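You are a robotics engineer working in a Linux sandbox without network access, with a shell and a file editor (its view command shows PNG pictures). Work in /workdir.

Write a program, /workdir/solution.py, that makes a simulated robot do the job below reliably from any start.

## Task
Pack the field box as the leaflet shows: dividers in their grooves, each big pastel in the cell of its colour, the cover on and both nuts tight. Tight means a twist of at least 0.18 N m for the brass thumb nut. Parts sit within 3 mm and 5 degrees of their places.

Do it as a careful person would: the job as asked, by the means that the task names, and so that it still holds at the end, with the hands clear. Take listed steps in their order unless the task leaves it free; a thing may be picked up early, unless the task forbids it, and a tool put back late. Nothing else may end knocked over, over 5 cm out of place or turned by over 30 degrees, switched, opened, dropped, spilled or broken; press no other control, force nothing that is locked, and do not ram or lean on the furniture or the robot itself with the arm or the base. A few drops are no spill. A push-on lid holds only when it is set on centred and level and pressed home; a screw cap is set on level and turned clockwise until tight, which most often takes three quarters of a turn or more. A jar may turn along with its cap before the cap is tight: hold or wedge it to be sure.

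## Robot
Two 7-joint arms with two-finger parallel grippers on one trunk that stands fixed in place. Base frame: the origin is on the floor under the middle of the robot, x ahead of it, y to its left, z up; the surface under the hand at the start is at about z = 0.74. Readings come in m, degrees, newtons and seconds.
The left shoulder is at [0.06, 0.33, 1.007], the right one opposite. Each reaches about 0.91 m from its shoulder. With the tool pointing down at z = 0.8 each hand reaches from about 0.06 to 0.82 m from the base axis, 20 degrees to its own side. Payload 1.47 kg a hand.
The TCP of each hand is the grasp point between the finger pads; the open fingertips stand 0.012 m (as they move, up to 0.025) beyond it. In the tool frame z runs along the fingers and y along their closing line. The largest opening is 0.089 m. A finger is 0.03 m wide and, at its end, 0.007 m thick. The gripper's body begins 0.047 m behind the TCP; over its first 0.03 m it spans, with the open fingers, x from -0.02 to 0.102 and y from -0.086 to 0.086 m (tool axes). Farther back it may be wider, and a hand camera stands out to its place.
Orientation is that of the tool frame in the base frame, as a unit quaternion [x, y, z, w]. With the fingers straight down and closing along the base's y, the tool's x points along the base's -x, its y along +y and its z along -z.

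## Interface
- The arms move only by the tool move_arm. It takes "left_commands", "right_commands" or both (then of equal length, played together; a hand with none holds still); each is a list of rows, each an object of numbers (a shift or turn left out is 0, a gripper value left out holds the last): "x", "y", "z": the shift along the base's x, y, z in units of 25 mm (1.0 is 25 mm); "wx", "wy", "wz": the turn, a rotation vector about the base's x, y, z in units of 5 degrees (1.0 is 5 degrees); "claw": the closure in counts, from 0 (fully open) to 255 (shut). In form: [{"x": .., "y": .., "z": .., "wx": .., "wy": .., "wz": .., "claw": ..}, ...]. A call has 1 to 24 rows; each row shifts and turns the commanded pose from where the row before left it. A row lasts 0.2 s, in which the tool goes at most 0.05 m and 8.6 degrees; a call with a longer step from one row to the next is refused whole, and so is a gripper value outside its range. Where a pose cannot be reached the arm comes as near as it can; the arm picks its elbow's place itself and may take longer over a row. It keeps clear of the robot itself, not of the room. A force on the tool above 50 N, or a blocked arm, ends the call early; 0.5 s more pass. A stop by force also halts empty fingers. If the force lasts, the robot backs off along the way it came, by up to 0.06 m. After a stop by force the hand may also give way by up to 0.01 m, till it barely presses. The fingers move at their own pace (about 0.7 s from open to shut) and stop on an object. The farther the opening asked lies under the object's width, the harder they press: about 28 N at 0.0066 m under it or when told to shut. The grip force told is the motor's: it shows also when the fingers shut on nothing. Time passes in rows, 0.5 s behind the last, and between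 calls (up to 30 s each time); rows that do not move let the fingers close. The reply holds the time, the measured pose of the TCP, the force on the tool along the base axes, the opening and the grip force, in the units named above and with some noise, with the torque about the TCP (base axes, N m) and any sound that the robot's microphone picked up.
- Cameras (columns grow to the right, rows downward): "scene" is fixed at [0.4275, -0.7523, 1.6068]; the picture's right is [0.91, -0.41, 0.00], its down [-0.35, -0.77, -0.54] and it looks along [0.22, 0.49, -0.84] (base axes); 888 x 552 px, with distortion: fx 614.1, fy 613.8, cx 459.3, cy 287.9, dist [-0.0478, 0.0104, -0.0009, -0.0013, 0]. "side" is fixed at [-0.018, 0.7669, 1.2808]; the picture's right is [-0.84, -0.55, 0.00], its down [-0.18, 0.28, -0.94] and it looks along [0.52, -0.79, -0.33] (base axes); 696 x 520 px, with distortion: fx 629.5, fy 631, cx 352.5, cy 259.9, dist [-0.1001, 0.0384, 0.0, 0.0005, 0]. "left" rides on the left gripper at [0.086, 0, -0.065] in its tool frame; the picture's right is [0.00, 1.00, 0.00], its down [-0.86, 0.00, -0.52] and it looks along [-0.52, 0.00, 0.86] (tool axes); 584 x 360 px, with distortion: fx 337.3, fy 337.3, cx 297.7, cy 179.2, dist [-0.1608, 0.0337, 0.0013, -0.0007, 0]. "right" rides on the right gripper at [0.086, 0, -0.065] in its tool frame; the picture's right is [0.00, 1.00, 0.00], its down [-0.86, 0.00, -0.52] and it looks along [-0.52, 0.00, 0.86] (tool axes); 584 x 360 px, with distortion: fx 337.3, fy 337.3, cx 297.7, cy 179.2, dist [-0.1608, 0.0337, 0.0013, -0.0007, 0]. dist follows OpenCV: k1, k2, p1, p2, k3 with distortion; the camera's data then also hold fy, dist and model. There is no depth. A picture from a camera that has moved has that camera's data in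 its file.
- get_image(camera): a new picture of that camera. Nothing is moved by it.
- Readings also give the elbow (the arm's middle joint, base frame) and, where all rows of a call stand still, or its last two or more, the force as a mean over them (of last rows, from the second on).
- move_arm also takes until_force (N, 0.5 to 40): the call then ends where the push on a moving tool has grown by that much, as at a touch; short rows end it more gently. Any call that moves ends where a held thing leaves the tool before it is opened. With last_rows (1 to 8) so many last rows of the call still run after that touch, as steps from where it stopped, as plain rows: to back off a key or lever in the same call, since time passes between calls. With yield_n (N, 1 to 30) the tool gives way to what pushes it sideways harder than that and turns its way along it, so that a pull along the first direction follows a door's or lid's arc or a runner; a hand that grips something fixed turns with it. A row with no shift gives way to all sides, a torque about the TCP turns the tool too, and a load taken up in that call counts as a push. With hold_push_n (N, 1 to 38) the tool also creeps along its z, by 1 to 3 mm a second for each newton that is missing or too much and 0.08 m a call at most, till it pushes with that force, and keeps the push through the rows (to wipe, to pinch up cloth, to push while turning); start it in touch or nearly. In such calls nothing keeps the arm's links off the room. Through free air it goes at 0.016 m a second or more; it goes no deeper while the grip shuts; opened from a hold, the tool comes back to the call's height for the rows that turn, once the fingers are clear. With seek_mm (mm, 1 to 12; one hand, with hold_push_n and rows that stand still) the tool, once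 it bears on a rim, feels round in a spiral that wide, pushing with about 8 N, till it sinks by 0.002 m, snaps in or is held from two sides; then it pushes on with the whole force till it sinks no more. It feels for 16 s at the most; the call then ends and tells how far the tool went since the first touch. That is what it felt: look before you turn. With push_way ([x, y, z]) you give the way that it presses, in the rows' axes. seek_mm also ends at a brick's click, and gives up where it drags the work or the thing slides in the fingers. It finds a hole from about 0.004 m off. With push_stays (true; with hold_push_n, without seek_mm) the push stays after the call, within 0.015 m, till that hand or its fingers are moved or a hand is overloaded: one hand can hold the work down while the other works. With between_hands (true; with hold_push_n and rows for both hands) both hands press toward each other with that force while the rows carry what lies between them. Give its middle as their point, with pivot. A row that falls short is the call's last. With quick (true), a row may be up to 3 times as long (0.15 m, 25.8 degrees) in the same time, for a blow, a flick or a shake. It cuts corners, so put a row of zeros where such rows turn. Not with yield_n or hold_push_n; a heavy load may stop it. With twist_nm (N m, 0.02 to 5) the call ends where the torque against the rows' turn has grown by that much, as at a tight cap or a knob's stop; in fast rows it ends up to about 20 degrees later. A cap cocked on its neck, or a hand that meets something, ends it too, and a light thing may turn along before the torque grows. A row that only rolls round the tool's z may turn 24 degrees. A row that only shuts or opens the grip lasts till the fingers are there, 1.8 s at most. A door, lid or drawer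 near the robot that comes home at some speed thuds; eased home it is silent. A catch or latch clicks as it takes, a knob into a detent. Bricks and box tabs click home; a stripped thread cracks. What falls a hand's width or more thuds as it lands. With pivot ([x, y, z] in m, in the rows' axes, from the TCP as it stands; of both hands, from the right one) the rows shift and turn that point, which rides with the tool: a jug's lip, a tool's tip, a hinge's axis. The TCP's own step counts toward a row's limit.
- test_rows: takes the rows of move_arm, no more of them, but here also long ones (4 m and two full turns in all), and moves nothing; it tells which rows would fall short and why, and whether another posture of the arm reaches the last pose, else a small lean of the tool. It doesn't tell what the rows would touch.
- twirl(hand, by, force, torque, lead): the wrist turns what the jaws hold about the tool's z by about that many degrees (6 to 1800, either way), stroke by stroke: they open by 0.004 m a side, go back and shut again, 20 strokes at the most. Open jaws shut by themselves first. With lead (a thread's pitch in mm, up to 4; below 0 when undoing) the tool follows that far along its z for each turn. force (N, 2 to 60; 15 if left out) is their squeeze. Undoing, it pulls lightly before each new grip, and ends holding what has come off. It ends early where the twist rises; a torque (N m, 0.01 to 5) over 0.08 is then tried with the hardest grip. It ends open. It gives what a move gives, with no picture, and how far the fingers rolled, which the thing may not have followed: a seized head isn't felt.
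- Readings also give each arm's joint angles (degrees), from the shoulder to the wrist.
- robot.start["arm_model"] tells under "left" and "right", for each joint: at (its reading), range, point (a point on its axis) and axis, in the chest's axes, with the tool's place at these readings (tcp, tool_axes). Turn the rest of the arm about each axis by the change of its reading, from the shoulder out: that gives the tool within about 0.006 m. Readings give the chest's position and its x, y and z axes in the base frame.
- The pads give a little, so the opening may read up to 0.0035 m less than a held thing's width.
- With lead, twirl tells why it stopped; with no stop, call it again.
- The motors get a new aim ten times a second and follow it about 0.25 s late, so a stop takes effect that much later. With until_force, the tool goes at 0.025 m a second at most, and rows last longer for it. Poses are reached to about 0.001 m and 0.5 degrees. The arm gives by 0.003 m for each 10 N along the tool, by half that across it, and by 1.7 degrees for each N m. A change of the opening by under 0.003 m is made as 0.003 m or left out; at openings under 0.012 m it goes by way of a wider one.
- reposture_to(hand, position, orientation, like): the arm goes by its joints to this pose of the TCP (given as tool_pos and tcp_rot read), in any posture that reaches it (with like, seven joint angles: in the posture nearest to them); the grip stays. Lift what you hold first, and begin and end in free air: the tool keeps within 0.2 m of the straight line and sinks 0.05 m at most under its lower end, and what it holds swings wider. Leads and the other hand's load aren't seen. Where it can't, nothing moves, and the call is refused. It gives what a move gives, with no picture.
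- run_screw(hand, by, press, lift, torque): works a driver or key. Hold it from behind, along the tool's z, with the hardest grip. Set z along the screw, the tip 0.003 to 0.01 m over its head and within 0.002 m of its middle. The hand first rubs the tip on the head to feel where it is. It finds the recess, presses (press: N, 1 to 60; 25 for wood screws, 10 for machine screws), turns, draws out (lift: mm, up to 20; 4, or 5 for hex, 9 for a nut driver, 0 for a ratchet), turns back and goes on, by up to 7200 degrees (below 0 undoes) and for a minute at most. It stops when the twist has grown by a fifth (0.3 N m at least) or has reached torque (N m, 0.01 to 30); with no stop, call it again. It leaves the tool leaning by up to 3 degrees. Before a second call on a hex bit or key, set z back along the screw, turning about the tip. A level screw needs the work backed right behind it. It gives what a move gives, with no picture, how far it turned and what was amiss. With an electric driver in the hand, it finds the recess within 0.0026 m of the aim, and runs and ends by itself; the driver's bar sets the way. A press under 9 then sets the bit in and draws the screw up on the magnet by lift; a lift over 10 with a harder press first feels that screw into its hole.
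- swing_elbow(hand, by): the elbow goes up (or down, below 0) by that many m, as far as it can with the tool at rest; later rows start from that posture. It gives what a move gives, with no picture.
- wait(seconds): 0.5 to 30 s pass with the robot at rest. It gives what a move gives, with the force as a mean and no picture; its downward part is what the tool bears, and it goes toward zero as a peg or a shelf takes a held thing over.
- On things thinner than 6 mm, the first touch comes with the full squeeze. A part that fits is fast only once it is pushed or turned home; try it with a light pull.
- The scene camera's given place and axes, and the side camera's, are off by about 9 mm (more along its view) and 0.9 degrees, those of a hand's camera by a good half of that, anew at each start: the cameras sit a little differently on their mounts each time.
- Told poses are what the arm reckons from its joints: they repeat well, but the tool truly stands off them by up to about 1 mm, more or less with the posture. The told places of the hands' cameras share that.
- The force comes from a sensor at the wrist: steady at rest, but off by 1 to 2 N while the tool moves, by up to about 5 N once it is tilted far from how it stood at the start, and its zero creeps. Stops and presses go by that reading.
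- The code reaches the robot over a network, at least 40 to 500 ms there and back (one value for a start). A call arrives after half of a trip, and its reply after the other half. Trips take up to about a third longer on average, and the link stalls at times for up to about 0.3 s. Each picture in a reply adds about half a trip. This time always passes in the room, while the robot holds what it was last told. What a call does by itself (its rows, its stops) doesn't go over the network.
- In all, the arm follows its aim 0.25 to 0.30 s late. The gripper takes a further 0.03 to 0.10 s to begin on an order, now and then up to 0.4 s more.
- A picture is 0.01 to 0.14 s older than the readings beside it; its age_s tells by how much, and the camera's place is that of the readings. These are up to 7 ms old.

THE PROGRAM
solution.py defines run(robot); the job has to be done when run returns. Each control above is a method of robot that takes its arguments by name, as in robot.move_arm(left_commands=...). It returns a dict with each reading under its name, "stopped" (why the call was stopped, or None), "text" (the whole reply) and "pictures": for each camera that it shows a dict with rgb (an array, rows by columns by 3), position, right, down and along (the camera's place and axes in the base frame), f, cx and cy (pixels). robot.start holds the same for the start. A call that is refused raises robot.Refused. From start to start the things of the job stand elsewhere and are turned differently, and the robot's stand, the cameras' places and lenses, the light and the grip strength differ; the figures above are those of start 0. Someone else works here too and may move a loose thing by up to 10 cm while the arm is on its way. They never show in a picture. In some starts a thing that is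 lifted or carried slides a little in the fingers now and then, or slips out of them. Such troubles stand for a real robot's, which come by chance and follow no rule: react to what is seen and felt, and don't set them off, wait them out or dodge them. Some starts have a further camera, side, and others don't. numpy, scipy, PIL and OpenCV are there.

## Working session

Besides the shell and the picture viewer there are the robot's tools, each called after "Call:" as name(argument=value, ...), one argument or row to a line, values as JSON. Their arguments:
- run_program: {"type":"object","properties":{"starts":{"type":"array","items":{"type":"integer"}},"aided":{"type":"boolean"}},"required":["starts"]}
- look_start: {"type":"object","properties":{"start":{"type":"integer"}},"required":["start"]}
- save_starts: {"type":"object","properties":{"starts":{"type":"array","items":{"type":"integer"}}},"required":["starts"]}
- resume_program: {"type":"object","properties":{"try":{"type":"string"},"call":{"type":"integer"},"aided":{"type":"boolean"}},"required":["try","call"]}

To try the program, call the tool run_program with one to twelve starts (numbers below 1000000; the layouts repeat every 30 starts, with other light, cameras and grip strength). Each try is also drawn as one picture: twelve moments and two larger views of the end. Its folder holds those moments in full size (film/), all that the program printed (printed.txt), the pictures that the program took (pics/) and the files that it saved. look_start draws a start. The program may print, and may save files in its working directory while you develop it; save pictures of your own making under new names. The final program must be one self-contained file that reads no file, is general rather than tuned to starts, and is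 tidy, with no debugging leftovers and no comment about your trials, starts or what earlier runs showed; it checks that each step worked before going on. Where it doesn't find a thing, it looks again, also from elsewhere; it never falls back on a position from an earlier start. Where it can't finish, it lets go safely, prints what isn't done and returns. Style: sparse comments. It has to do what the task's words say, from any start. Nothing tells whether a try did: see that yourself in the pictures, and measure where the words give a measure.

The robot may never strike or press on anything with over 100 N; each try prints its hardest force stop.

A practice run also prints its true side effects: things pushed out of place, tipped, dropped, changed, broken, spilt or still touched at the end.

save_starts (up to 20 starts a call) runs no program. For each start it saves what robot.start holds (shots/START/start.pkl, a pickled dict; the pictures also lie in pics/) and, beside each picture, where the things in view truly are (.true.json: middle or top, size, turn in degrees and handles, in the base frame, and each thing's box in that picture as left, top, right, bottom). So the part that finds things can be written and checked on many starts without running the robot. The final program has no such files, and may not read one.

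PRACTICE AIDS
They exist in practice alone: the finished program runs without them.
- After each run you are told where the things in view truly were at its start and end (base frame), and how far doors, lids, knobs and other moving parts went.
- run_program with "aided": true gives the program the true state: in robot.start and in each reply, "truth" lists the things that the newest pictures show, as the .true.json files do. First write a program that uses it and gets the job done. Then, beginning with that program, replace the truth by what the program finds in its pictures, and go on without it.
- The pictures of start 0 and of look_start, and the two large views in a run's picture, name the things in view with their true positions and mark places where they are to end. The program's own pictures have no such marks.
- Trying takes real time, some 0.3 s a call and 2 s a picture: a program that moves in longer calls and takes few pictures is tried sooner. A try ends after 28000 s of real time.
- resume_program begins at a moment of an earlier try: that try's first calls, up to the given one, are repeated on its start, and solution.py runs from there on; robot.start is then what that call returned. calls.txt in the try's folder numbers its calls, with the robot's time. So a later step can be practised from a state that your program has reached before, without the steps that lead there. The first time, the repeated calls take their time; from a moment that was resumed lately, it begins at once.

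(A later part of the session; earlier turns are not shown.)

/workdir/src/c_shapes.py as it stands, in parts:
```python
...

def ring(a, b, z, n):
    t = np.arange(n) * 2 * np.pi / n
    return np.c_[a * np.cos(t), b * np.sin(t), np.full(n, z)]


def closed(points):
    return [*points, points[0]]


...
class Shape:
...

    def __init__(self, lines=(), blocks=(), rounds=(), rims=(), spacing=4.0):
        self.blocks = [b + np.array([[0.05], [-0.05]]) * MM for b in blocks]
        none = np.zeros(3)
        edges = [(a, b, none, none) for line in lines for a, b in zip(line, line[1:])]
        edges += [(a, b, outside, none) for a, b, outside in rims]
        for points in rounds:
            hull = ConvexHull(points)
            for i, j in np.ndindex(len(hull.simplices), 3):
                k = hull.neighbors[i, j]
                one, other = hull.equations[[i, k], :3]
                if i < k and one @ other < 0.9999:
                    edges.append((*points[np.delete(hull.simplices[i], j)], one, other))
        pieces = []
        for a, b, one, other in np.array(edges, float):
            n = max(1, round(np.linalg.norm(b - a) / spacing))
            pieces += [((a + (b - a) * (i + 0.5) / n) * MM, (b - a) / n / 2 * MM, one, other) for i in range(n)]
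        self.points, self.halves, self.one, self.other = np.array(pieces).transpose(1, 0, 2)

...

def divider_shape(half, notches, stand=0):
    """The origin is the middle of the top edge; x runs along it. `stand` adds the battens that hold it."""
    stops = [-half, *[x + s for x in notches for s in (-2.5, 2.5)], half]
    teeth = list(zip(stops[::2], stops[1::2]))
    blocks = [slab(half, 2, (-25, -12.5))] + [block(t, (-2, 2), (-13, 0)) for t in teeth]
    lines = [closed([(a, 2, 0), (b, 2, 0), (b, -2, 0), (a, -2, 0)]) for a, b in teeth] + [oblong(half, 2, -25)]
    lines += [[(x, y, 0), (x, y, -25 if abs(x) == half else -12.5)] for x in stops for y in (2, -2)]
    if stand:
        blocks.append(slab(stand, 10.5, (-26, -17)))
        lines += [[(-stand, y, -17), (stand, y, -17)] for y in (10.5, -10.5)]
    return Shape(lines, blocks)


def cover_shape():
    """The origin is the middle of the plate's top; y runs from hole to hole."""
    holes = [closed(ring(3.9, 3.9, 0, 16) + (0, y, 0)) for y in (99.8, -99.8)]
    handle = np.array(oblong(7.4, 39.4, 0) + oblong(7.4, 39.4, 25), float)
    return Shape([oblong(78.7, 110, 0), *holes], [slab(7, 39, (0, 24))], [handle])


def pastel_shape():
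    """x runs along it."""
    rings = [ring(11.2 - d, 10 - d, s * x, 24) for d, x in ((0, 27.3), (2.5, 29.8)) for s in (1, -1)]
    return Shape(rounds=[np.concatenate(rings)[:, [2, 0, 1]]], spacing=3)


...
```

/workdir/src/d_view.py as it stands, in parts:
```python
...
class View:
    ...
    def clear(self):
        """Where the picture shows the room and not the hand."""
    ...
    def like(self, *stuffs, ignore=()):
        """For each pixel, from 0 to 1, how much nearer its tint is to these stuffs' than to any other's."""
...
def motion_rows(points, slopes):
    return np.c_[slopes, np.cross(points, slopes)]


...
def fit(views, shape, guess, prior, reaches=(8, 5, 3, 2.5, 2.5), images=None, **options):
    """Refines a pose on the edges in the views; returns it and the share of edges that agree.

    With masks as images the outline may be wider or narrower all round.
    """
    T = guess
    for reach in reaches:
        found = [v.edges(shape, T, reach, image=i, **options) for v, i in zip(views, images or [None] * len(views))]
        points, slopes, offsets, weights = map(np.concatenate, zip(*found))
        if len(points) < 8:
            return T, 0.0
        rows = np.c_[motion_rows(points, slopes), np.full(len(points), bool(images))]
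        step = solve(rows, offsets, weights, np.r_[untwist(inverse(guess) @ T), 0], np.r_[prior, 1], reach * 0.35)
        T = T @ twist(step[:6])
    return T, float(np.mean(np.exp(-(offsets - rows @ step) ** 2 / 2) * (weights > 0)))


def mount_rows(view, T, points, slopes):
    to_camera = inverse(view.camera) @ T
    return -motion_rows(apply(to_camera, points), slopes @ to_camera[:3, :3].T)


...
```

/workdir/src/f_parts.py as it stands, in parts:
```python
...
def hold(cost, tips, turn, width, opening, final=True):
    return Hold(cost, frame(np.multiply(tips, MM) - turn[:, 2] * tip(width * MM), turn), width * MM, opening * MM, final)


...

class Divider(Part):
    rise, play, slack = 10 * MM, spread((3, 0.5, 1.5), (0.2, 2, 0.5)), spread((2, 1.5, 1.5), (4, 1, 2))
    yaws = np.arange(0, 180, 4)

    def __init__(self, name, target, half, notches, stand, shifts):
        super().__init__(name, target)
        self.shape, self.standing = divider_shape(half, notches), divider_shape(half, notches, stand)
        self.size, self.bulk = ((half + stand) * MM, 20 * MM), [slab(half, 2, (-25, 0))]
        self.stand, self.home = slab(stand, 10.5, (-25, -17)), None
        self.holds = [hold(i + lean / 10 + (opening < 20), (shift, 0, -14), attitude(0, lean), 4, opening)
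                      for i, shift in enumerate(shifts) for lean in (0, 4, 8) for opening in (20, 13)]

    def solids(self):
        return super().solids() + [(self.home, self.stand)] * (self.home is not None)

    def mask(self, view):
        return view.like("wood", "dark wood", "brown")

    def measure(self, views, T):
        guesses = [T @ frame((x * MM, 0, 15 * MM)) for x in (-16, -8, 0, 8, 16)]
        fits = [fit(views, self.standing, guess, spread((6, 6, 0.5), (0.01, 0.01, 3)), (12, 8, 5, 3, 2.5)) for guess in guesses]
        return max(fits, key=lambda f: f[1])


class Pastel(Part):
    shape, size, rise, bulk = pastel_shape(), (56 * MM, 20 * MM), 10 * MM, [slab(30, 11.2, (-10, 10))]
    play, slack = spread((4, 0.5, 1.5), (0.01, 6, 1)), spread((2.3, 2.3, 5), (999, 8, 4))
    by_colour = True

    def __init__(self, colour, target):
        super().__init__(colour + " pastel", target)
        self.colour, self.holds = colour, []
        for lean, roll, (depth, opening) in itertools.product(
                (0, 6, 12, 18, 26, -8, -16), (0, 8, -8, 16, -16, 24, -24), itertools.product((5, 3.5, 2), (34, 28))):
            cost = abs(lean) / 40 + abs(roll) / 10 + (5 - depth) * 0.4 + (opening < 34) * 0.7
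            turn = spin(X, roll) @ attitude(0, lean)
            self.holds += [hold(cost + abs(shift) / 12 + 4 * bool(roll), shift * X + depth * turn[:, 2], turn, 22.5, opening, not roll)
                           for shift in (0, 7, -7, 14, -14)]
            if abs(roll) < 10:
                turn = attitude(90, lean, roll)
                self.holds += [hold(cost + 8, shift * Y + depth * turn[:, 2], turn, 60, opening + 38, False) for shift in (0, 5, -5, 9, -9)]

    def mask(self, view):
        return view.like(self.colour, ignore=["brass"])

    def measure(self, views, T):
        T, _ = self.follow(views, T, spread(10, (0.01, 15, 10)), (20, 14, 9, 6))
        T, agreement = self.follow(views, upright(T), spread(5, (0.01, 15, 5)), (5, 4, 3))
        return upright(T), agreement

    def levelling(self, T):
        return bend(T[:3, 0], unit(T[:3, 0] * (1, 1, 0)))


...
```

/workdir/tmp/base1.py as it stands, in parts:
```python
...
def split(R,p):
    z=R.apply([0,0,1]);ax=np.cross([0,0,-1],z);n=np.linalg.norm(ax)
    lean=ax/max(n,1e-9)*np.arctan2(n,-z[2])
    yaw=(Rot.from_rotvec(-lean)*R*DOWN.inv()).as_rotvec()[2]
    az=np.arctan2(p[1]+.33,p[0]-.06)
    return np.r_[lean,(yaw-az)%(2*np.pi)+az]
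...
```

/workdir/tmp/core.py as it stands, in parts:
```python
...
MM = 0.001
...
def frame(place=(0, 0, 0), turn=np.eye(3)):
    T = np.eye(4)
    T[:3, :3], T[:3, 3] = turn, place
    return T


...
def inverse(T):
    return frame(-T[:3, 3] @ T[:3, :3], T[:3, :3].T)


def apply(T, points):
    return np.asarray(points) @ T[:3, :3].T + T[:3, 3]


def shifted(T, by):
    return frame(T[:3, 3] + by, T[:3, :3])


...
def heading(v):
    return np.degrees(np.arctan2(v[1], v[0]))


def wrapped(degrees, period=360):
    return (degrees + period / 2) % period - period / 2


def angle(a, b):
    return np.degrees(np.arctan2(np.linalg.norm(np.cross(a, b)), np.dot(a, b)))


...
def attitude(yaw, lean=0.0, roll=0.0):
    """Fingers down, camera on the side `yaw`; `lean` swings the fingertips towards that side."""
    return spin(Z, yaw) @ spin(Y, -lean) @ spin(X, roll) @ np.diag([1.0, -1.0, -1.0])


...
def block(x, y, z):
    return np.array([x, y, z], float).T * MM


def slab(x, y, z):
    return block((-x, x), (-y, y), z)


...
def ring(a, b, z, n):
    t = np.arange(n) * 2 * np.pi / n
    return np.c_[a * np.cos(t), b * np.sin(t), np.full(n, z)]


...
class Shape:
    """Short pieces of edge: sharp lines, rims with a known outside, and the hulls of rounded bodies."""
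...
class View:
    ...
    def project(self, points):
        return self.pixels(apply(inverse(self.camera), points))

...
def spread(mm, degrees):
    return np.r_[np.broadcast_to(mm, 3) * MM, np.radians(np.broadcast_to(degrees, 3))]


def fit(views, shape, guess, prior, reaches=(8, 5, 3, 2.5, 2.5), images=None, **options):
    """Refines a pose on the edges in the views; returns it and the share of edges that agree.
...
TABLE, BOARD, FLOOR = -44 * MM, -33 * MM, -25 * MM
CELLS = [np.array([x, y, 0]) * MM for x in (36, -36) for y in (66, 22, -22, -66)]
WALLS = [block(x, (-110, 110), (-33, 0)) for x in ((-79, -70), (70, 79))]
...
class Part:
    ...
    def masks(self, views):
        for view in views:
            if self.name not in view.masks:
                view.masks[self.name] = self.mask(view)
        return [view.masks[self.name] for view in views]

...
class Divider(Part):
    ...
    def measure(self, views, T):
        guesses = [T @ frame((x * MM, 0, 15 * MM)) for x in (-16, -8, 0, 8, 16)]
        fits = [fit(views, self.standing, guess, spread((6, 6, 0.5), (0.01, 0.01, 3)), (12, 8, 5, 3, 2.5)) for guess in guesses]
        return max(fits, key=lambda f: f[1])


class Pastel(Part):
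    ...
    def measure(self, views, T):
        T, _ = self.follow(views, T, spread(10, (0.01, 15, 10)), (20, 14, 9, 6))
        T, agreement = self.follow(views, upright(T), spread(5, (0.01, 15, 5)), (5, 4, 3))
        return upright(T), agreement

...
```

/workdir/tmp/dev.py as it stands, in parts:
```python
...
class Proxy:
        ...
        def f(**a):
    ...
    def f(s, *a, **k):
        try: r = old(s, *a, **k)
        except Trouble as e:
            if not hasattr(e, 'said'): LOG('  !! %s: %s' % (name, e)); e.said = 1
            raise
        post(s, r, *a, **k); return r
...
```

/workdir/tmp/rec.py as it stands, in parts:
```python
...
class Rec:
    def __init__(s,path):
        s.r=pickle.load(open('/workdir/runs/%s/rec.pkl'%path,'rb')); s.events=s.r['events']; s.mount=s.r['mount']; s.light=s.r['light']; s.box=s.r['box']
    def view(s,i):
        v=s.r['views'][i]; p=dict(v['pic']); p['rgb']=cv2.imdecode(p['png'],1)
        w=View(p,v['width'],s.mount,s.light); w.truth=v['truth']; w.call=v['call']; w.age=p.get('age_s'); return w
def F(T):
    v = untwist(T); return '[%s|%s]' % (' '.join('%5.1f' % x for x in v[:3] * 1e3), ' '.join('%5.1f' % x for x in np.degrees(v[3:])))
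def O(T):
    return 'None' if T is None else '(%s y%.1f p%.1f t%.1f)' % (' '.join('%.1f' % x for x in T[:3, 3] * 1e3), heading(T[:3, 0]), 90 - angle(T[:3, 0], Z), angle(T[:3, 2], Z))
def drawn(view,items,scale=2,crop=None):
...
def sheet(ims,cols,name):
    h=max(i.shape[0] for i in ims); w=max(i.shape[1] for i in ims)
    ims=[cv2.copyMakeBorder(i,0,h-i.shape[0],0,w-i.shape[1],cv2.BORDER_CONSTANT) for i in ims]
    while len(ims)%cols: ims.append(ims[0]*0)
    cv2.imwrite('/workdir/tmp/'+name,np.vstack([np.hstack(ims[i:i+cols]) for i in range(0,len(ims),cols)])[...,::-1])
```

View /workdir/tmp/a.png

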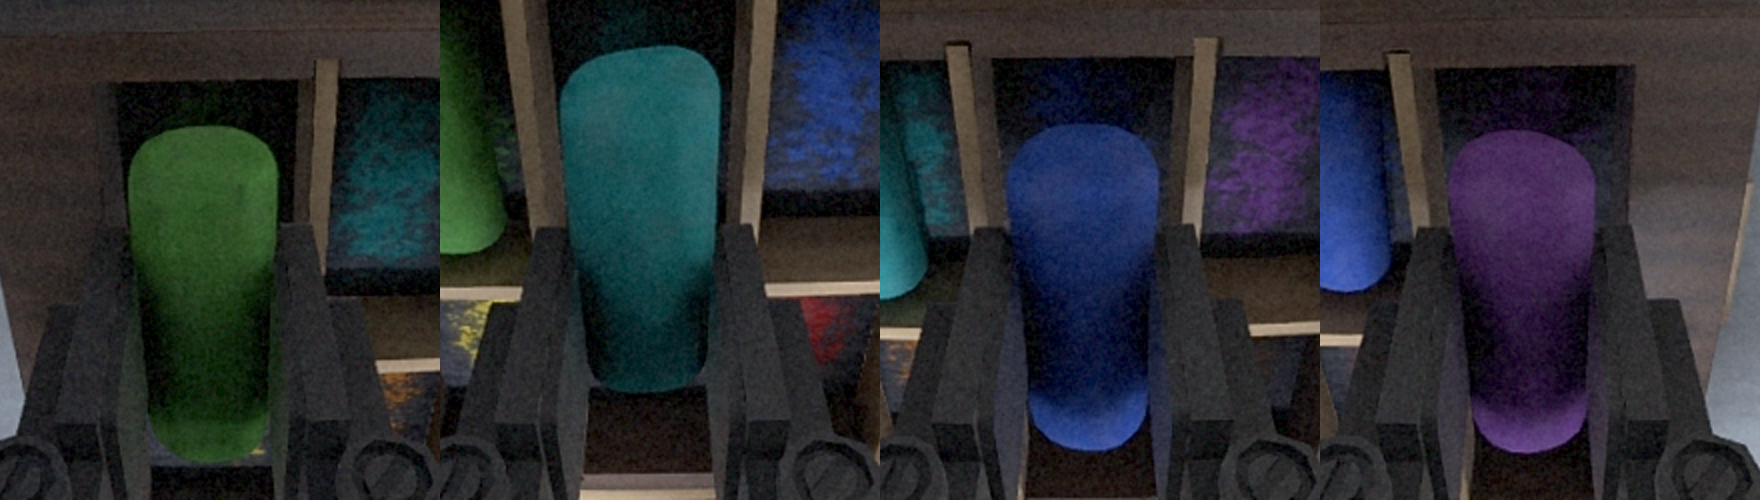

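View /workdir/tmp/b.png

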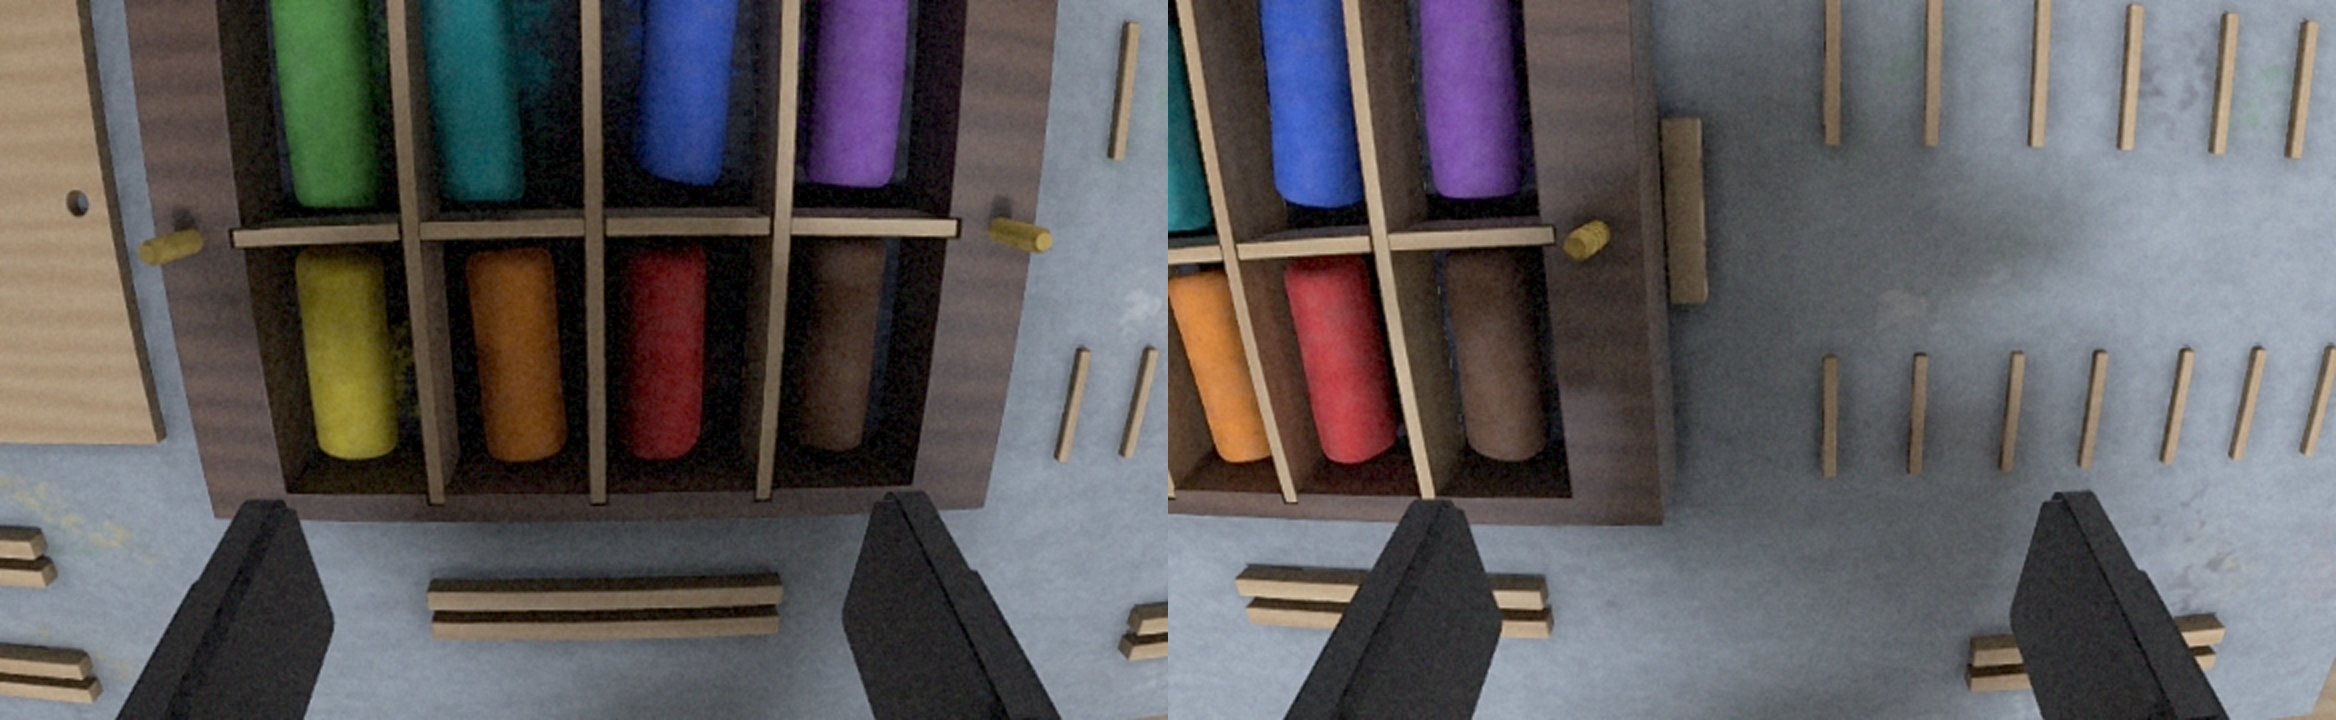

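```bash
cd /workdir/tmp && cat > t21.py <<'EOF'
from rec import *
R=Rec('011_start19')
def shp(a,b,d,x0,x1):
    rings = [ring(a - dd, b - dd, s * x, 24) for dd, x in ((0, x0), (d, x1)) for s in (1, -1)]
    return Shape(rounds=[np.concatenate(rings)[:, [2, 0, 1]]], spacing=3)
ims=[]
for name,S in (('ell',shp(11.2,10,2.5,27.3,29.8)),('round',shp(11.2,11.2,3,26.5,29.7))):
  print(name)
  for e in R.events:
    if 'pastel' not in e['name'] or e['kind']!='located': continue
    V=[R.view(e['view']-1),R.view(e['view'])]; p=Pastel(e['name'].split()[0],None); p.shape=S
    t=[t for v in V for t in v.truth if e['name'] in t['name']][-1]
    T,q=p.measure(V,e['T']); print(' ',e['name'],np.round((T[:3,3]-t['centre'])*1e3,1),'p%.1f'%(90-angle(T[:3,0],Z)),t['tilt'],'%.2f'%q,t['size'],t['centre'][2])
S=shp(11.2,11.2,3,26.5,29.7)
DIV=[slab(2,88,(-25,0))]+[block((-72,72),(y-2,y+2),(-25,0)) for y in (-44,0,44)]
for e in R.events:
    if 'pastel' not in e['name'] or e['kind']!='placed': continue
    V=[R.view(e['view']-1),R.view(e['view'])]; p=Pastel(e['name'].split()[0],None); p.shape=S
    t=[t for v in V for t in v.truth if e['name'] in t['name']][-1]
    cell=min(CELLS,key=lambda c:np.linalg.norm(apply(e['box'],c)-t['centre']))
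    G=e['box']@frame(cell+(FLOOR+9.3*MM)*Z); cov=[(e['box'],WALLS+DIV)]
    out=[]
    for images in (p.masks(V),None):
        T,q=fit(V,S,G,spread((4,5,.5),(.01,.01,6)),(14,9,6,4,3,2.5),images,covers=cov)
        out.append('%s y%.1f %.2f'%(np.round((T[:3,3]-t['centre'])*1e3,1),wrapped(heading(T[:3,0])-t['yaw'],180),q))
    print(e['name'],np.round((t['centre']-G[:3,3])*1e3,1),*out)
    for v,m in zip(V,p.masks(V)):
        u,w=np.int32(v.project(G[:3,3])); c=(max(u-60,0),max(w-80,0),u+60,w+80)
        v.rgb=255*(v.rgb/255)**.6
        a=drawn(v,[(S,T,(255,255,255))],1,c); v.rgb=np.dstack([m*255]*3); ims+= [a,drawn(v,[],1,c)]
sheet(ims,8,'a.png')
b=[t for e in R.events for t in R.view(e['view']).truth if t['name'].endswith('field box')][-1]; print(b['centre'],O(e['box']))
EOF
python t21.py
```

```text
ell
  green pastel [-1.3 -0.5 -1.8] p1.4 179 0.68 [0.06, 0.023, 0.02] 0.75
  teal pastel [-1.4  0.5 -2.9] p-0.9 0 0.64 [0.059, 0.022, 0.02] 0.761
  blue pastel [-0.3 -0.1 -2.5] p-2.6 0 0.74 [0.06, 0.023, 0.02] 0.761
  purple pastel [-0.9 -0.6 -2.7] p1.6 0 0.68 [0.059, 0.022, 0.02] 0.761
  yellow pastel [-0.4 -1.1 -3.8] p1.9 0 0.61 [0.06, 0.023, 0.02] 0.761
  orange pastel [ 0.6  2.1 -2.3] p0.7 0 0.68 [0.06, 0.023, 0.02] 0.761
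  red pastel [-0.5 -0.4 -3.2] p-1.2 0 0.68 [0.06, 0.022, 0.02] 0.761
  brown pastel [-2.4 -1.  -5. ] p1.5 0 0.59 [0.059, 0.023, 0.02] 0.761
  brown pastel [-2.2 -0.3 -4.3] p0.4 0 0.61 [0.059, 0.023, 0.02] 0.761
  brown pastel [-2.  -0.4 -3.3] p1.2 0 0.61 [0.059, 0.023, 0.02] 0.761
round
  green pastel [-1.1 -0.4 -1.9] p1.3 179 0.70 [0.06, 0.023, 0.02] 0.75
  teal pastel [-1.1  0.5 -3.1] p-0.8 0 0.69 [0.059, 0.022, 0.02] 0.761
  blue pastel [-0.3 -0.2 -2.4] p-1.5 0 0.80 [0.06, 0.023, 0.02] 0.761
  purple pastel [-0.7 -0.5 -2.7] p0.6 0 0.75 [0.059, 0.022, 0.02] 0.761
  yellow pastel [-0.6 -0.8 -3.8] p1.1 0 0.70 [0.06, 0.023, 0.02] 0.761
  orange pastel [ 0.5  2.  -2.6] p0.8 0 0.70 [0.06, 0.023, 0.02] 0.761
  red pastel [-0.5 -0.4 -3.4] p-1.7 0 0.73 [0.06, 0.022, 0.02] 0.761
  brown pastel [-2.3 -0.8 -5.2] p0.3 0 0.62 [0.059, 0.023, 0.02] 0.761
  brown pastel [-2.  -0.3 -4.5] p-0.1 0 0.65 [0.059, 0.023, 0.02] 0.761
  brown pastel [-2.  -0.3 -3.5] p0.2 0 0.63 [0.059, 0.023, 0.02] 0.761
green pastel [-1.6  1.3  0.9] [-1.  -1.9 -0.8] y-1.5 0.52 [ 2.2 -0.5 -0.2] y-0.8 0.63
teal pastel [-1.3  8.2  2. ] [-1.3 -3.4 -2.2] y-6.5 0.46 [  3.8 -10.6  -3.1] y-2.0 0.57
blue pastel [ 3.6 -0.8  0.9] [-1.1  0.  -0.7] y2.9 0.65 [ 0.   0.1 -0.7] y-0.3 0.74
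purple pastel [3.  0.6 0.9] [-0.8 -1.1 -0.7] y0.8 0.66 [-0.1 -0.7 -1. ] y-0.0 0.77
yellow pastel [1.3 3.3 1. ] [-0.9 -1.5 -0.9] y0.1 0.57 [ 1.  -0.8 -0.5] y-0.2 0.72
orange pastel [-0.4  0.3  1.1] [-0.7 -1.1 -1.5] y-0.8 0.66 [ 2.  -1.1 -1. ] y-0.0 0.68
red pastel [1.6 5.3 0.6] [-2.  -0.7 -0.4] y0.7 0.68 [-0.2 -0.6 -0.8] y-0.4 0.77
brown pastel [1.9 1.1 1. ] [-0.5 -0.  -1.1] y0.5 0.64 [ 1.2  0.  -1.2] y-0.4 0.68
[0.731, -0.199, 0.777] (730.4 -199.3 783.7 y-0.3 p0.0 t0.0)
```

View /workdir/tmp/a.png

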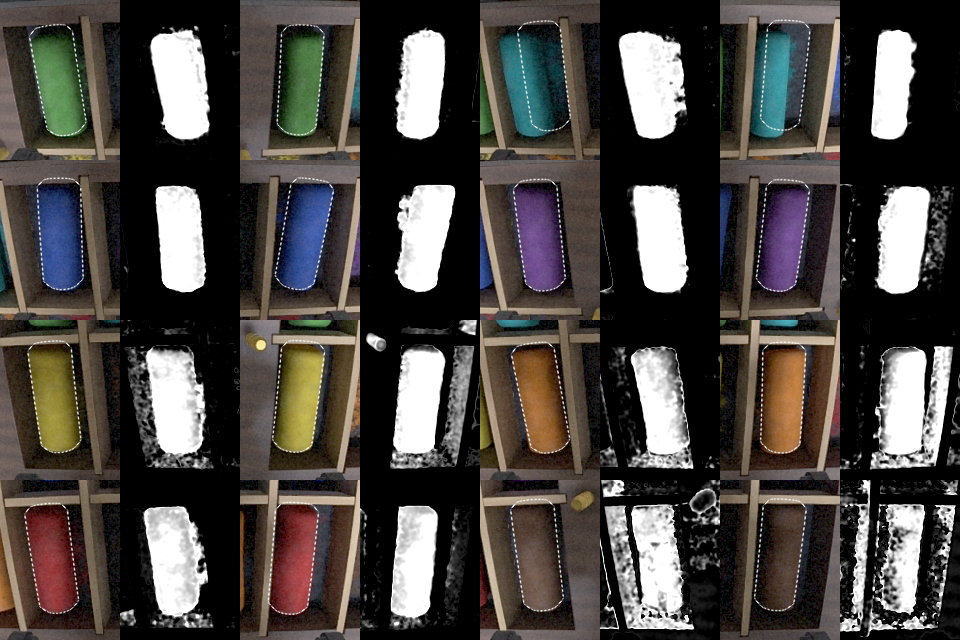

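```bash
cd /workdir && python - <<'EOF'
import re
def sub(path, old, new):
    s=open(path).read(); assert s.count(old)==1,(path,old,s.count(old)); open(path,'w').write(s.replace(old,new))
# shapes
sub('src/c_shapes.py','''    def __init__(self, lines=(), blocks=(), rounds=(), rims=(), spacing=4.0):''','''    def __init__(self, lines=(), blocks=(), rounds=(), rims=(), spacing=4.0):''')
s=open('src/c_shapes.py').read()
a=s.index('def divider_shape'); b=s.index('def cover_shape')
s=s[:a]+'''def divider_shapes(half, notches, under):
    """The whole of it, and its ends and notches alone. The origin is the middle of the top edge; x runs along it."""
    rim, back = (-25, 0) if under else (0, -25)
    stops = [-half, *[x + s for x in notches for s in (-2.5, 2.5)], half]
    teeth = list(zip(stops[::2], stops[1::2]))
    blocks = [slab(half, 2, sorted((back, -12.5)))] + [block(t, (-2, 2), sorted((rim, (back - 50) / 5 * 0 - 12.5))) for t in teeth]
    edges = [[(a, y, z), (b, y, z)] for a, b, z in [(*t, rim) for t in teeth] + [(-half, half, back)] for y in (2, -2)]
    marks = [closed([(x, 2, rim), (x, -2, rim), (x, -2, z), (x, 2, z)]) for x in stops for z in [back if abs(x) == half else -12.5]]
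    return Shape(edges + marks, blocks), Shape(marks, blocks, spacing=1.4)


'''.replace("sorted((rim, (back - 50) / 5 * 0 - 12.5))","sorted((rim, -12.5))")+s[b:]
s=s.replace('''    rings = [ring(11.2 - d, 10 - d, s * x, 24) for d, x in ((0, 27.3), (2.5, 29.8)) for s in (1, -1)]''','''    rings = [ring(r, s * x, 24) for r, x in ((11.2, 26.5), (8.2, 29.7)) for s in (1, -1)]''')
s=s.replace('''def ring(a, b, z, n):
    t = np.arange(n) * 2 * np.pi / n
    return np.c_[a * np.cos(t), b * np.sin(t), np.full(n, z)]''','''def ring(radius, z, n):
    t = np.arange(n) * 2 * np.pi / n
    return np.c_[radius * np.cos(t), radius * np.sin(t), np.full(n, z)]''')
s=re.sub(r'ring\((3|3\.9|r), \1, ',r'ring(\1, ',s)
open('src/c_shapes.py','w').write(s)
sub('src/d_view.py','''        rows = np.c_[motion_rows(points, slopes), np.full(len(points), bool(images))]
''','''        masked = np.repeat([image is not None for image in images], [len(f[0]) for f in found])
        rows = np.c_[motion_rows(points, slopes), masked]
''')
sub('src/d_view.py','''    T = guess
    for reach in reaches:
        found = [v.edges(shape, T, reach, image=i, **options) for v, i in zip(views, images or [None] * len(views))]''','''    T, images = guess, images or [None] * len(views)
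    for reach in reaches:
        found = [view.edges(shape, T, reach, image=image, **options) for view, image in zip(views, images)]''')
EOF
grep -n "ring(" src/c_shapes.py
cd tmp; cat > t21.py <<'EOF'
from rec import *
R=Rec('011_start19')
S=pastel_shape()
for e in R.events:
    if 'pastel' not in e['name'] or e['kind']!='located': continue
    V=[R.view(e['view']-1),R.view(e['view'])]; p=Pastel(e['name'].split()[0],None)
    t=[t for v in V for t in v.truth if e['name'] in t['name']][-1]
    T0,q=p.measure(V,e['T']); out=[]
    for vs,im in ((V,p.masks(V)),(V,None),(V+V,p.masks(V)+[None,None])):
        T,q=fit(vs,S,T0,spread(5,(.01,15,5)),(5,4,3,2.5),im)
        out.append('%s p%.1f %.2f'%(np.round((T[:3,3]-t['centre'])*1e3,1),90-angle(T[:3,0],Z),q))
    print(e['name'][:6],*out)
DIV=[slab(2,88,(-25,0))]+[block((-72,72),(y-2,y+2),(-25,0)) for y in (-44,0,44)]
for e in R.events:
    if 'pastel' not in e['name'] or e['kind']!='placed': continue
    V=[R.view(e['view']-1),R.view(e['view'])]; p=Pastel(e['name'].split()[0],None); p.shape=S
    t=[t for v in V for t in v.truth if e['name'] in t['name']][-1]
    cell=min(CELLS,key=lambda c:np.linalg.norm(apply(e['box'],c)-t['centre']))
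    G=e['box']@frame(cell+(FLOOR+9.3*MM)*Z); cov=[(e['box'],WALLS+DIV)]
    out=[]
    for vs,im in ((V,p.masks(V)),(V,None),(V+V,p.masks(V)+[None,None])):
        T,q=max((fit(vs,S,G@frame(y*MM*Y),spread((4,3,.5),(.01,.01,6)),(9,6,4,3,2.5),im,covers=cov) for y in (-8,-4,0,4,8)),key=lambda f:f[1])
        out.append('%s y%.1f %.2f'%(np.round((T[:3,3]-t['centre'])*1e3,1),wrapped(heading(T[:3,0])-t['yaw'],180),q))
    print(e['name'][:6],np.round((t['centre']-G[:3,3])*1e3,1),*out)
EOF
sed -i 's/self.shape, self.standing = divider_shape(half, notches), divider_shape(half, notches, stand)/self.shape, self.marks = divider_shapes(half, notches, False)/' ../src/f_parts.py; python t21.py
```

```text
17:def ring(radius, z, n):
93:    studs = [np.r_[ring(3, 0, 16), ring(3, 19, 16)] + (0, y, 0) for y in (100, -100)]
110:    holes = [closed(ring(3.9, 0, 16) + (0, y, 0)) for y in (99.8, -99.8)]
117:    rings = [ring(r, s * x, 24) for r, x in ((11.2, 26.5), (8.2, 29.7)) for s in (1, -1)]
124:    lines = [closed(ring(r, z, n)) for r, z, n in ((3.1, 7.5, 12), (3.1, -7.5, 12), (12.8, 7.5, 24), (7.9, -7.5, 16))]
126:    return Shape(lines, blocks, [np.r_[ring(r, z[0], 24), ring(r, z[1], 24)] for r, z in drums], spacing=3)
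131:    return Shape(rounds=[np.r_[ring(3, 4, 16), ring(3, 19, 16)]], spacing=2)
green  [-1.3 -0.4 -1.9] p1.3 0.70 [-0.3  0.2 -1.2] p0.8 0.77 [-0.6 -0.  -1.4] p1.0 0.71
teal p [-1.2  0.5 -3. ] p-0.8 0.69 [-1.   0.6 -2. ] p0.0 0.70 [-1.   0.5 -2.7] p-0.8 0.67
blue p [-0.3 -0.2 -2.4] p-1.6 0.80 [-0.3 -0.7 -1.2] p-1.7 0.84 [-0.3 -0.6 -1.8] p-1.2 0.78
purple [-0.7 -0.5 -2.7] p0.7 0.75 [-0.1 -0.5 -1.5] p0.5 0.82 [-0.1 -0.5 -1.7] p0.4 0.75
yellow [-0.6 -0.8 -3.8] p1.2 0.70 [-0.2 -0.7 -2.1] p0.9 0.80 [-0.  -0.7 -2.3] p0.2 0.70
orange [ 0.5  2.  -2.6] p0.8 0.70 [ 0.4  1.5 -1.6] p2.1 0.75 [ 0.5  1.8 -2.2] p0.9 0.70
red pa [-0.5 -0.4 -3.5] p-1.7 0.72 [ 0.2 -0.3 -1.5] p-1.7 0.80 [ 0.2 -0.4 -1.7] p-1.9 0.71
brown  [-2.7 -0.8 -5.5] p0.2 0.64 [-1.2 -0.7 -3.2] p-0.1 0.76 [-1.3 -0.9 -3.9] p-0.8 0.62
brown  [-2.  -0.3 -4.5] p-0.0 0.65 [-1.5 -0.9 -4.9] p-2.6 0.70 [-1.6 -0.3 -4.2] p-0.9 0.63
brown  [-2.  -0.3 -3.5] p0.2 0.64 [-1.1 -1.  -3.9] p-0.8 0.67 [-1.2 -0.5 -3. ] p-0.3 0.60
green  [-1.6  1.3  0.9] [-1.  -2.  -0.9] y-2.0 0.51 [ 2.2 -0.5 -0.2] y-0.8 0.63 [-0.1 -0.6 -0.2] y-0.3 0.54
teal p [-1.3  8.2  2. ] [-0.7 -1.  -1.3] y0.5 0.63 [ 3.  -0.2 -1.9] y-0.1 0.65 [-0.3 -0.5 -2. ] y-0.1 0.61
blue p [ 3.6 -0.8  0.9] [-0.9 -0.1 -0.4] y2.2 0.67 [ 0.1  0.1 -0.7] y-0.3 0.74 [-0.  -0.  -0.2] y0.4 0.68
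purple [3.  0.6 0.9] [-0.9 -1.1 -0.6] y0.7 0.65 [-0.2 -0.7 -1. ] y0.0 0.77 [-0.2 -0.8 -0.9] y-0.0 0.71
yellow [1.3 3.3 1. ] [-0.9 -1.5 -0.9] y0.2 0.57 [ 1.1 -0.8 -0.5] y-0.2 0.72 [ 0.3 -0.9 -0.1] y-0.2 0.60
orange [-0.4  0.3  1.1] [-0.7 -1.  -1.6] y-1.0 0.67 [ 1.9 -1.1 -1. ] y-0.0 0.68 [ 1.6 -1.1 -1.1] y-0.2 0.63
red pa [1.6 5.3 0.6] [-1.9 -0.7 -0.4] y0.6 0.68 [-0.3 -0.6 -0.8] y-0.4 0.77 [-0.8 -0.6 -0.8] y-0.3 0.61
brown  [1.9 1.1 1. ] [-0.5 -0.  -1.1] y0.4 0.65 [ 1.1 -4.1 -1. ] y0.6 0.69 [ 0.2  0.1 -1.2] y0.1 0.63
```

```bash
cd /workdir && python - <<'EOF'
s=open('src/c_shapes.py').read()
a=s.index('def divider_shapes'); b=s.index('def cover_shape')
s=s[:a]+'''def divider_shapes(half, notches, rim, stand):
    """The divider, its ends and notches alone, and the divider between the battens of its stand.

    The origin is the middle of the top edge; x runs along it. The notches are cut into the edge at height `rim`.
    """
    back = -25 - rim
    stops = [-half, *[x + s for x in notches for s in (-2.5, 2.5)], half]
    teeth = list(zip(stops[::2], stops[1::2]))
    blocks = [slab(half, 2, sorted((back, -12.5)))] + [block(t, (-2, 2), sorted((rim, -12.5))) for t in teeth]
    edges = [[(a, y, z), (b, y, z)] for a, b, z in [(*t, rim) for t in teeth] + [(-half, half, back)] for y in (2, -2)]
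    marks = [closed([(x, 2, rim), (x, -2, rim), (x, -2, z), (x, 2, z)]) for x in stops for z in [back if abs(x) == half else -12.5]]
    battens = [[(-stand, y, -17), (stand, y, -17)] for y in (10.5, -10.5)]
    return (Shape(edges + marks, blocks), Shape(marks, blocks, spacing=1.4),
            Shape(edges + marks + battens, blocks + [slab(stand, 10.5, (-26, -17))]))


'''+s[b:]
open('src/c_shapes.py','w').write(s)
s=open('src/f_parts.py').read()
a=s.index('class Divider'); b=s.index('class Pastel')
s=s[:a]+'''class Divider(Part):
    """`rest` is where, in the box's frame, the hand can stand it on the box's top."""
    rise, slack = 10 * MM, spread((2, 1.5, 1.5), (4, 1, 2))
    yaws = np.arange(0, 180, 4)

    def __init__(self, name, target, rest, half, notches, rim, stand):
        super().__init__(name, target)
        self.shape, self.marks, self.standing = divider_shapes(half, notches, rim, stand)
        self.size, self.bulk = ((half + stand) * MM, 20 * MM), [slab(half, 2, (-25, 0))]
        self.stand, self.home, self.rest = slab(stand, 10.5, (-25, -17)), None, np.multiply(rest, MM)
        self.holds = [hold(i + lean / 10 + (opening < 20), (shift, 0, -14), attitude(0, lean), 4, opening)
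                      for i, shift in enumerate((22, 28, 34)) for lean in (0, 4, 8) for opening in (20, 13)]

    def solids(self):
        return super().solids() + [(self.home, self.stand)] * (self.home is not None)

    def mask(self, view):
        return view.like("wood", "dark wood", "brown")

    def slide(self, views, T, reach, **options):
        """Seeks its ends and notches along its length."""
        guesses = [T @ frame(x * MM * X) for x in sorted(range(-reach, reach + 1, 3), key=abs)]
        return best(fit(views, self.marks, guess, spread((3, 0.001, 0.001), 0.001), (5, 3, 2), **options) for guess in guesses)

    def measure(self, views, T):
        T, _ = fit(views, self.standing, shifted(T, 15 * MM * Z), spread((0.01, 6, 0.5), (0.01, 0.01, 3)), (12, 8, 5, 3))
        T, ends = self.slide(views, T, 33, covers=[(T, [self.stand])])
        T, edges = fit(views, self.standing, T, spread((0.01, 2, 1), (0.01, 0.01, 1)), (4, 3, 2.5))
        return self.slide(views, T, 0, covers=[(T, [self.stand])])[0], edges * min(1, 0.3 + ends)

    def in_hand(self, view, T):
        T, agreement = fit([view], self.shape, T, spread((0.01, 0.5, 0.01), (0.2, 0.01, 0.5)), (6, 4, 2.5))
        return self.slide([view], T, 12)


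'''+s[b:]
open('src/f_parts.py','w').write(s)
s=open('src/d_view.py').read()
s=s.replace('''def mount_rows(''','''def best(fits):
    return max(fits, key=lambda f: f[1])


def mount_rows(''',1)
open('src/d_view.py','w').write(s)
EOF
cd tmp; cat > t22.py <<'EOF'
from rec import *
import time
L=Divider("long divider",None,(0,0),88.8,(-44,0,44),0,60); S=Divider("short divider",None,(0,0),72.6,(0,),-25,50)
_s=Divider.slide; Q=[]
def sl(s,*a,**k):
    r=_s(s,*a,**k); Q.append(r[1]); return r
Divider.slide=sl
for run in (0,1,5,10,19,23):
    R=Rec('011_start%d'%run); n=0
    for i,e in enumerate(R.events):
        if 'divider' not in e['name'] or e['kind']!='located': continue
        n+=1
        if n>(6 if run in (23,19) else 3): break
        V=[R.view(e['view']-1),R.view(e['view'])]
        t=min([t for v in V for t in v.truth if 'divider' in t['name']],key=lambda t:np.linalg.norm(t['centre']-e['T'][:3,3]))
        p,o=(L,S) if 'long' in t['name'] else (S,L); G=shifted(e['T']@frame(.007*X+.002*Y),-.015*Z); t0=time.time()
        Q.clear(); T,q=p.measure(V,G); t1=time.time(); _,q2=o.measure(V,G)
        s='%d %s %s %.2f (%.2f) other %.2f (%.2f) %.1fs'%(run,t['name'][:5],np.round((T[:3,3]-.0125*Z-t['centre'])*1e3,1),q,Q[0],q2,Q[2],t1-t0)
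        h=R.events[i+1] if i+1<len(R.events) else None
        if h and h['kind']=='held':
            v=R.view(h['view']); shift=0 if p is L else .02
            G=v.tool@inverse(frame((shift,0,.011),attitude(0))); T,q=p.in_hand(v,G); s+=' held %s %.2f'%(F(inverse(G)@T),q)
        print(s)
EOF
python t22.py
```

```text
0 long  [-0.1  0.4 -0.4] 0.78 (0.82) other 0.63 (0.65) 0.3s held [  0.5   0.1   0.0| -0.0  -0.0  -0.1] 0.82
0 long  [0.3 0.4 0.5] 0.79 (0.77) other 0.67 (0.62) 0.3s held [  0.2   0.0   0.0|  0.0   0.0  -0.0] 0.80
0 short [-0.6  0.5  0. ] 0.79 (0.86) other 0.37 (0.38) 0.2s held [  0.3   0.1   0.0|  0.0  -0.0  -0.0] 0.75
1 long  [ 0.1  0.3 -0. ] 0.81 (0.81) other 0.71 (0.78) 0.3s held [ -0.5  -0.2   0.0| -0.0  -0.0   0.0] 0.76
1 long  [ 0.4 -0.1 -0.5] 0.79 (0.82) other 0.71 (0.72) 0.3s held [ -0.0  -0.1   0.0| -0.1  -0.0   0.0] 0.72
1 long  [0.3 0.  0.4] 0.80 (0.79) other 0.74 (0.75) 0.3s held [  1.4  -0.2   0.0| -0.0  -0.0   0.0] 0.79
5 long  [-0.1  1.5  0. ] 0.82 (0.82) other 0.75 (0.74) 0.3s held [ -0.4  -0.2   0.0|  0.0  -0.0   0.2] 0.86
5 long  [-0.   1.4 -1.3] 0.83 (0.84) other 0.74 (0.76) 0.3s held [  1.3  -0.2   0.0|  0.1  -0.0   0.2] 0.91
5 long  [0.3 1.5 0. ] 0.80 (0.80) other 0.72 (0.69) 0.3s held [ -0.4  -0.2   0.0| -0.0  -0.0   0.2] 0.89
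10 long  [0.2 1.1 0.4] 0.75 (0.73) other 0.67 (0.70) 0.3s
10 short [0.9 0.6 0.2] 0.77 (0.85) other 0.38 (0.44) 0.2s held [  4.1   0.0   0.0| -0.0  -0.0  -0.1] 0.90
10 short [-0.1  0.2 -0.6] 0.71 (0.75) other 0.32 (0.30) 0.2s held [ -7.3   0.1   0.0| -0.0  -0.0  -0.2] 0.57
19 long  [-0.3 -0.  -0.2] 0.81 (0.86) other 0.75 (0.75) 0.3s held [  0.2  -0.1  -0.0| -0.0   0.0  -0.0] 0.90
19 short [-0.  -0.2  0. ] 0.84 (0.91) other 0.52 (0.52) 0.2s held [ -1.0  -0.1   0.0| -0.0  -0.0  -0.0] 0.90
19 short [-0.4 -0.1 -0.3] 0.86 (0.90) other 0.50 (0.49) 0.2s held [ -0.0  -0.1   0.0| -0.1  -0.0   0.0] 0.96
19 short [ 0.1 -0.1  0.2] 0.81 (0.86) other 0.49 (0.51) 0.2s held [ -0.8  -0.1   0.0| -0.1  -0.0  -0.0] 0.90
23 long  [ 0.7 -1.  -0.5] 0.82 (0.83) other 0.72 (0.71) 0.3s held [  1.9   0.1   0.0| -0.0  -0.0  -0.1] 0.62
23 long  [ 0.9 -1.1 -0.6] 0.84 (0.85) other 0.74 (0.77) 0.3s held [  0.9   0.1   0.0| -0.0  -0.0  -0.0] 0.62
23 short [ 0.2 -1.  -0.1] 0.81 (0.90) other 0.41 (0.39) 0.2s held [  1.8   0.4   0.0|  0.1   0.0   0.1] 0.71
23 short [ 1.  -1.  -0.9] 0.83 (0.92) other 0.41 (0.38) 0.2s held [  0.1   0.1   0.0|  0.1  -0.0  -0.2] 0.73
23 short [ 1.1 -0.6 -0.4] 0.84 (0.93) other 0.35 (0.25) 0.2s
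23 short [-0.2 -1.4 -0.5] 0.82 (0.91) other 0.45 (0.42) 0.2s held [ -0.0   0.0   0.0|  0.1  -0.0  -0.1] 0.74
```

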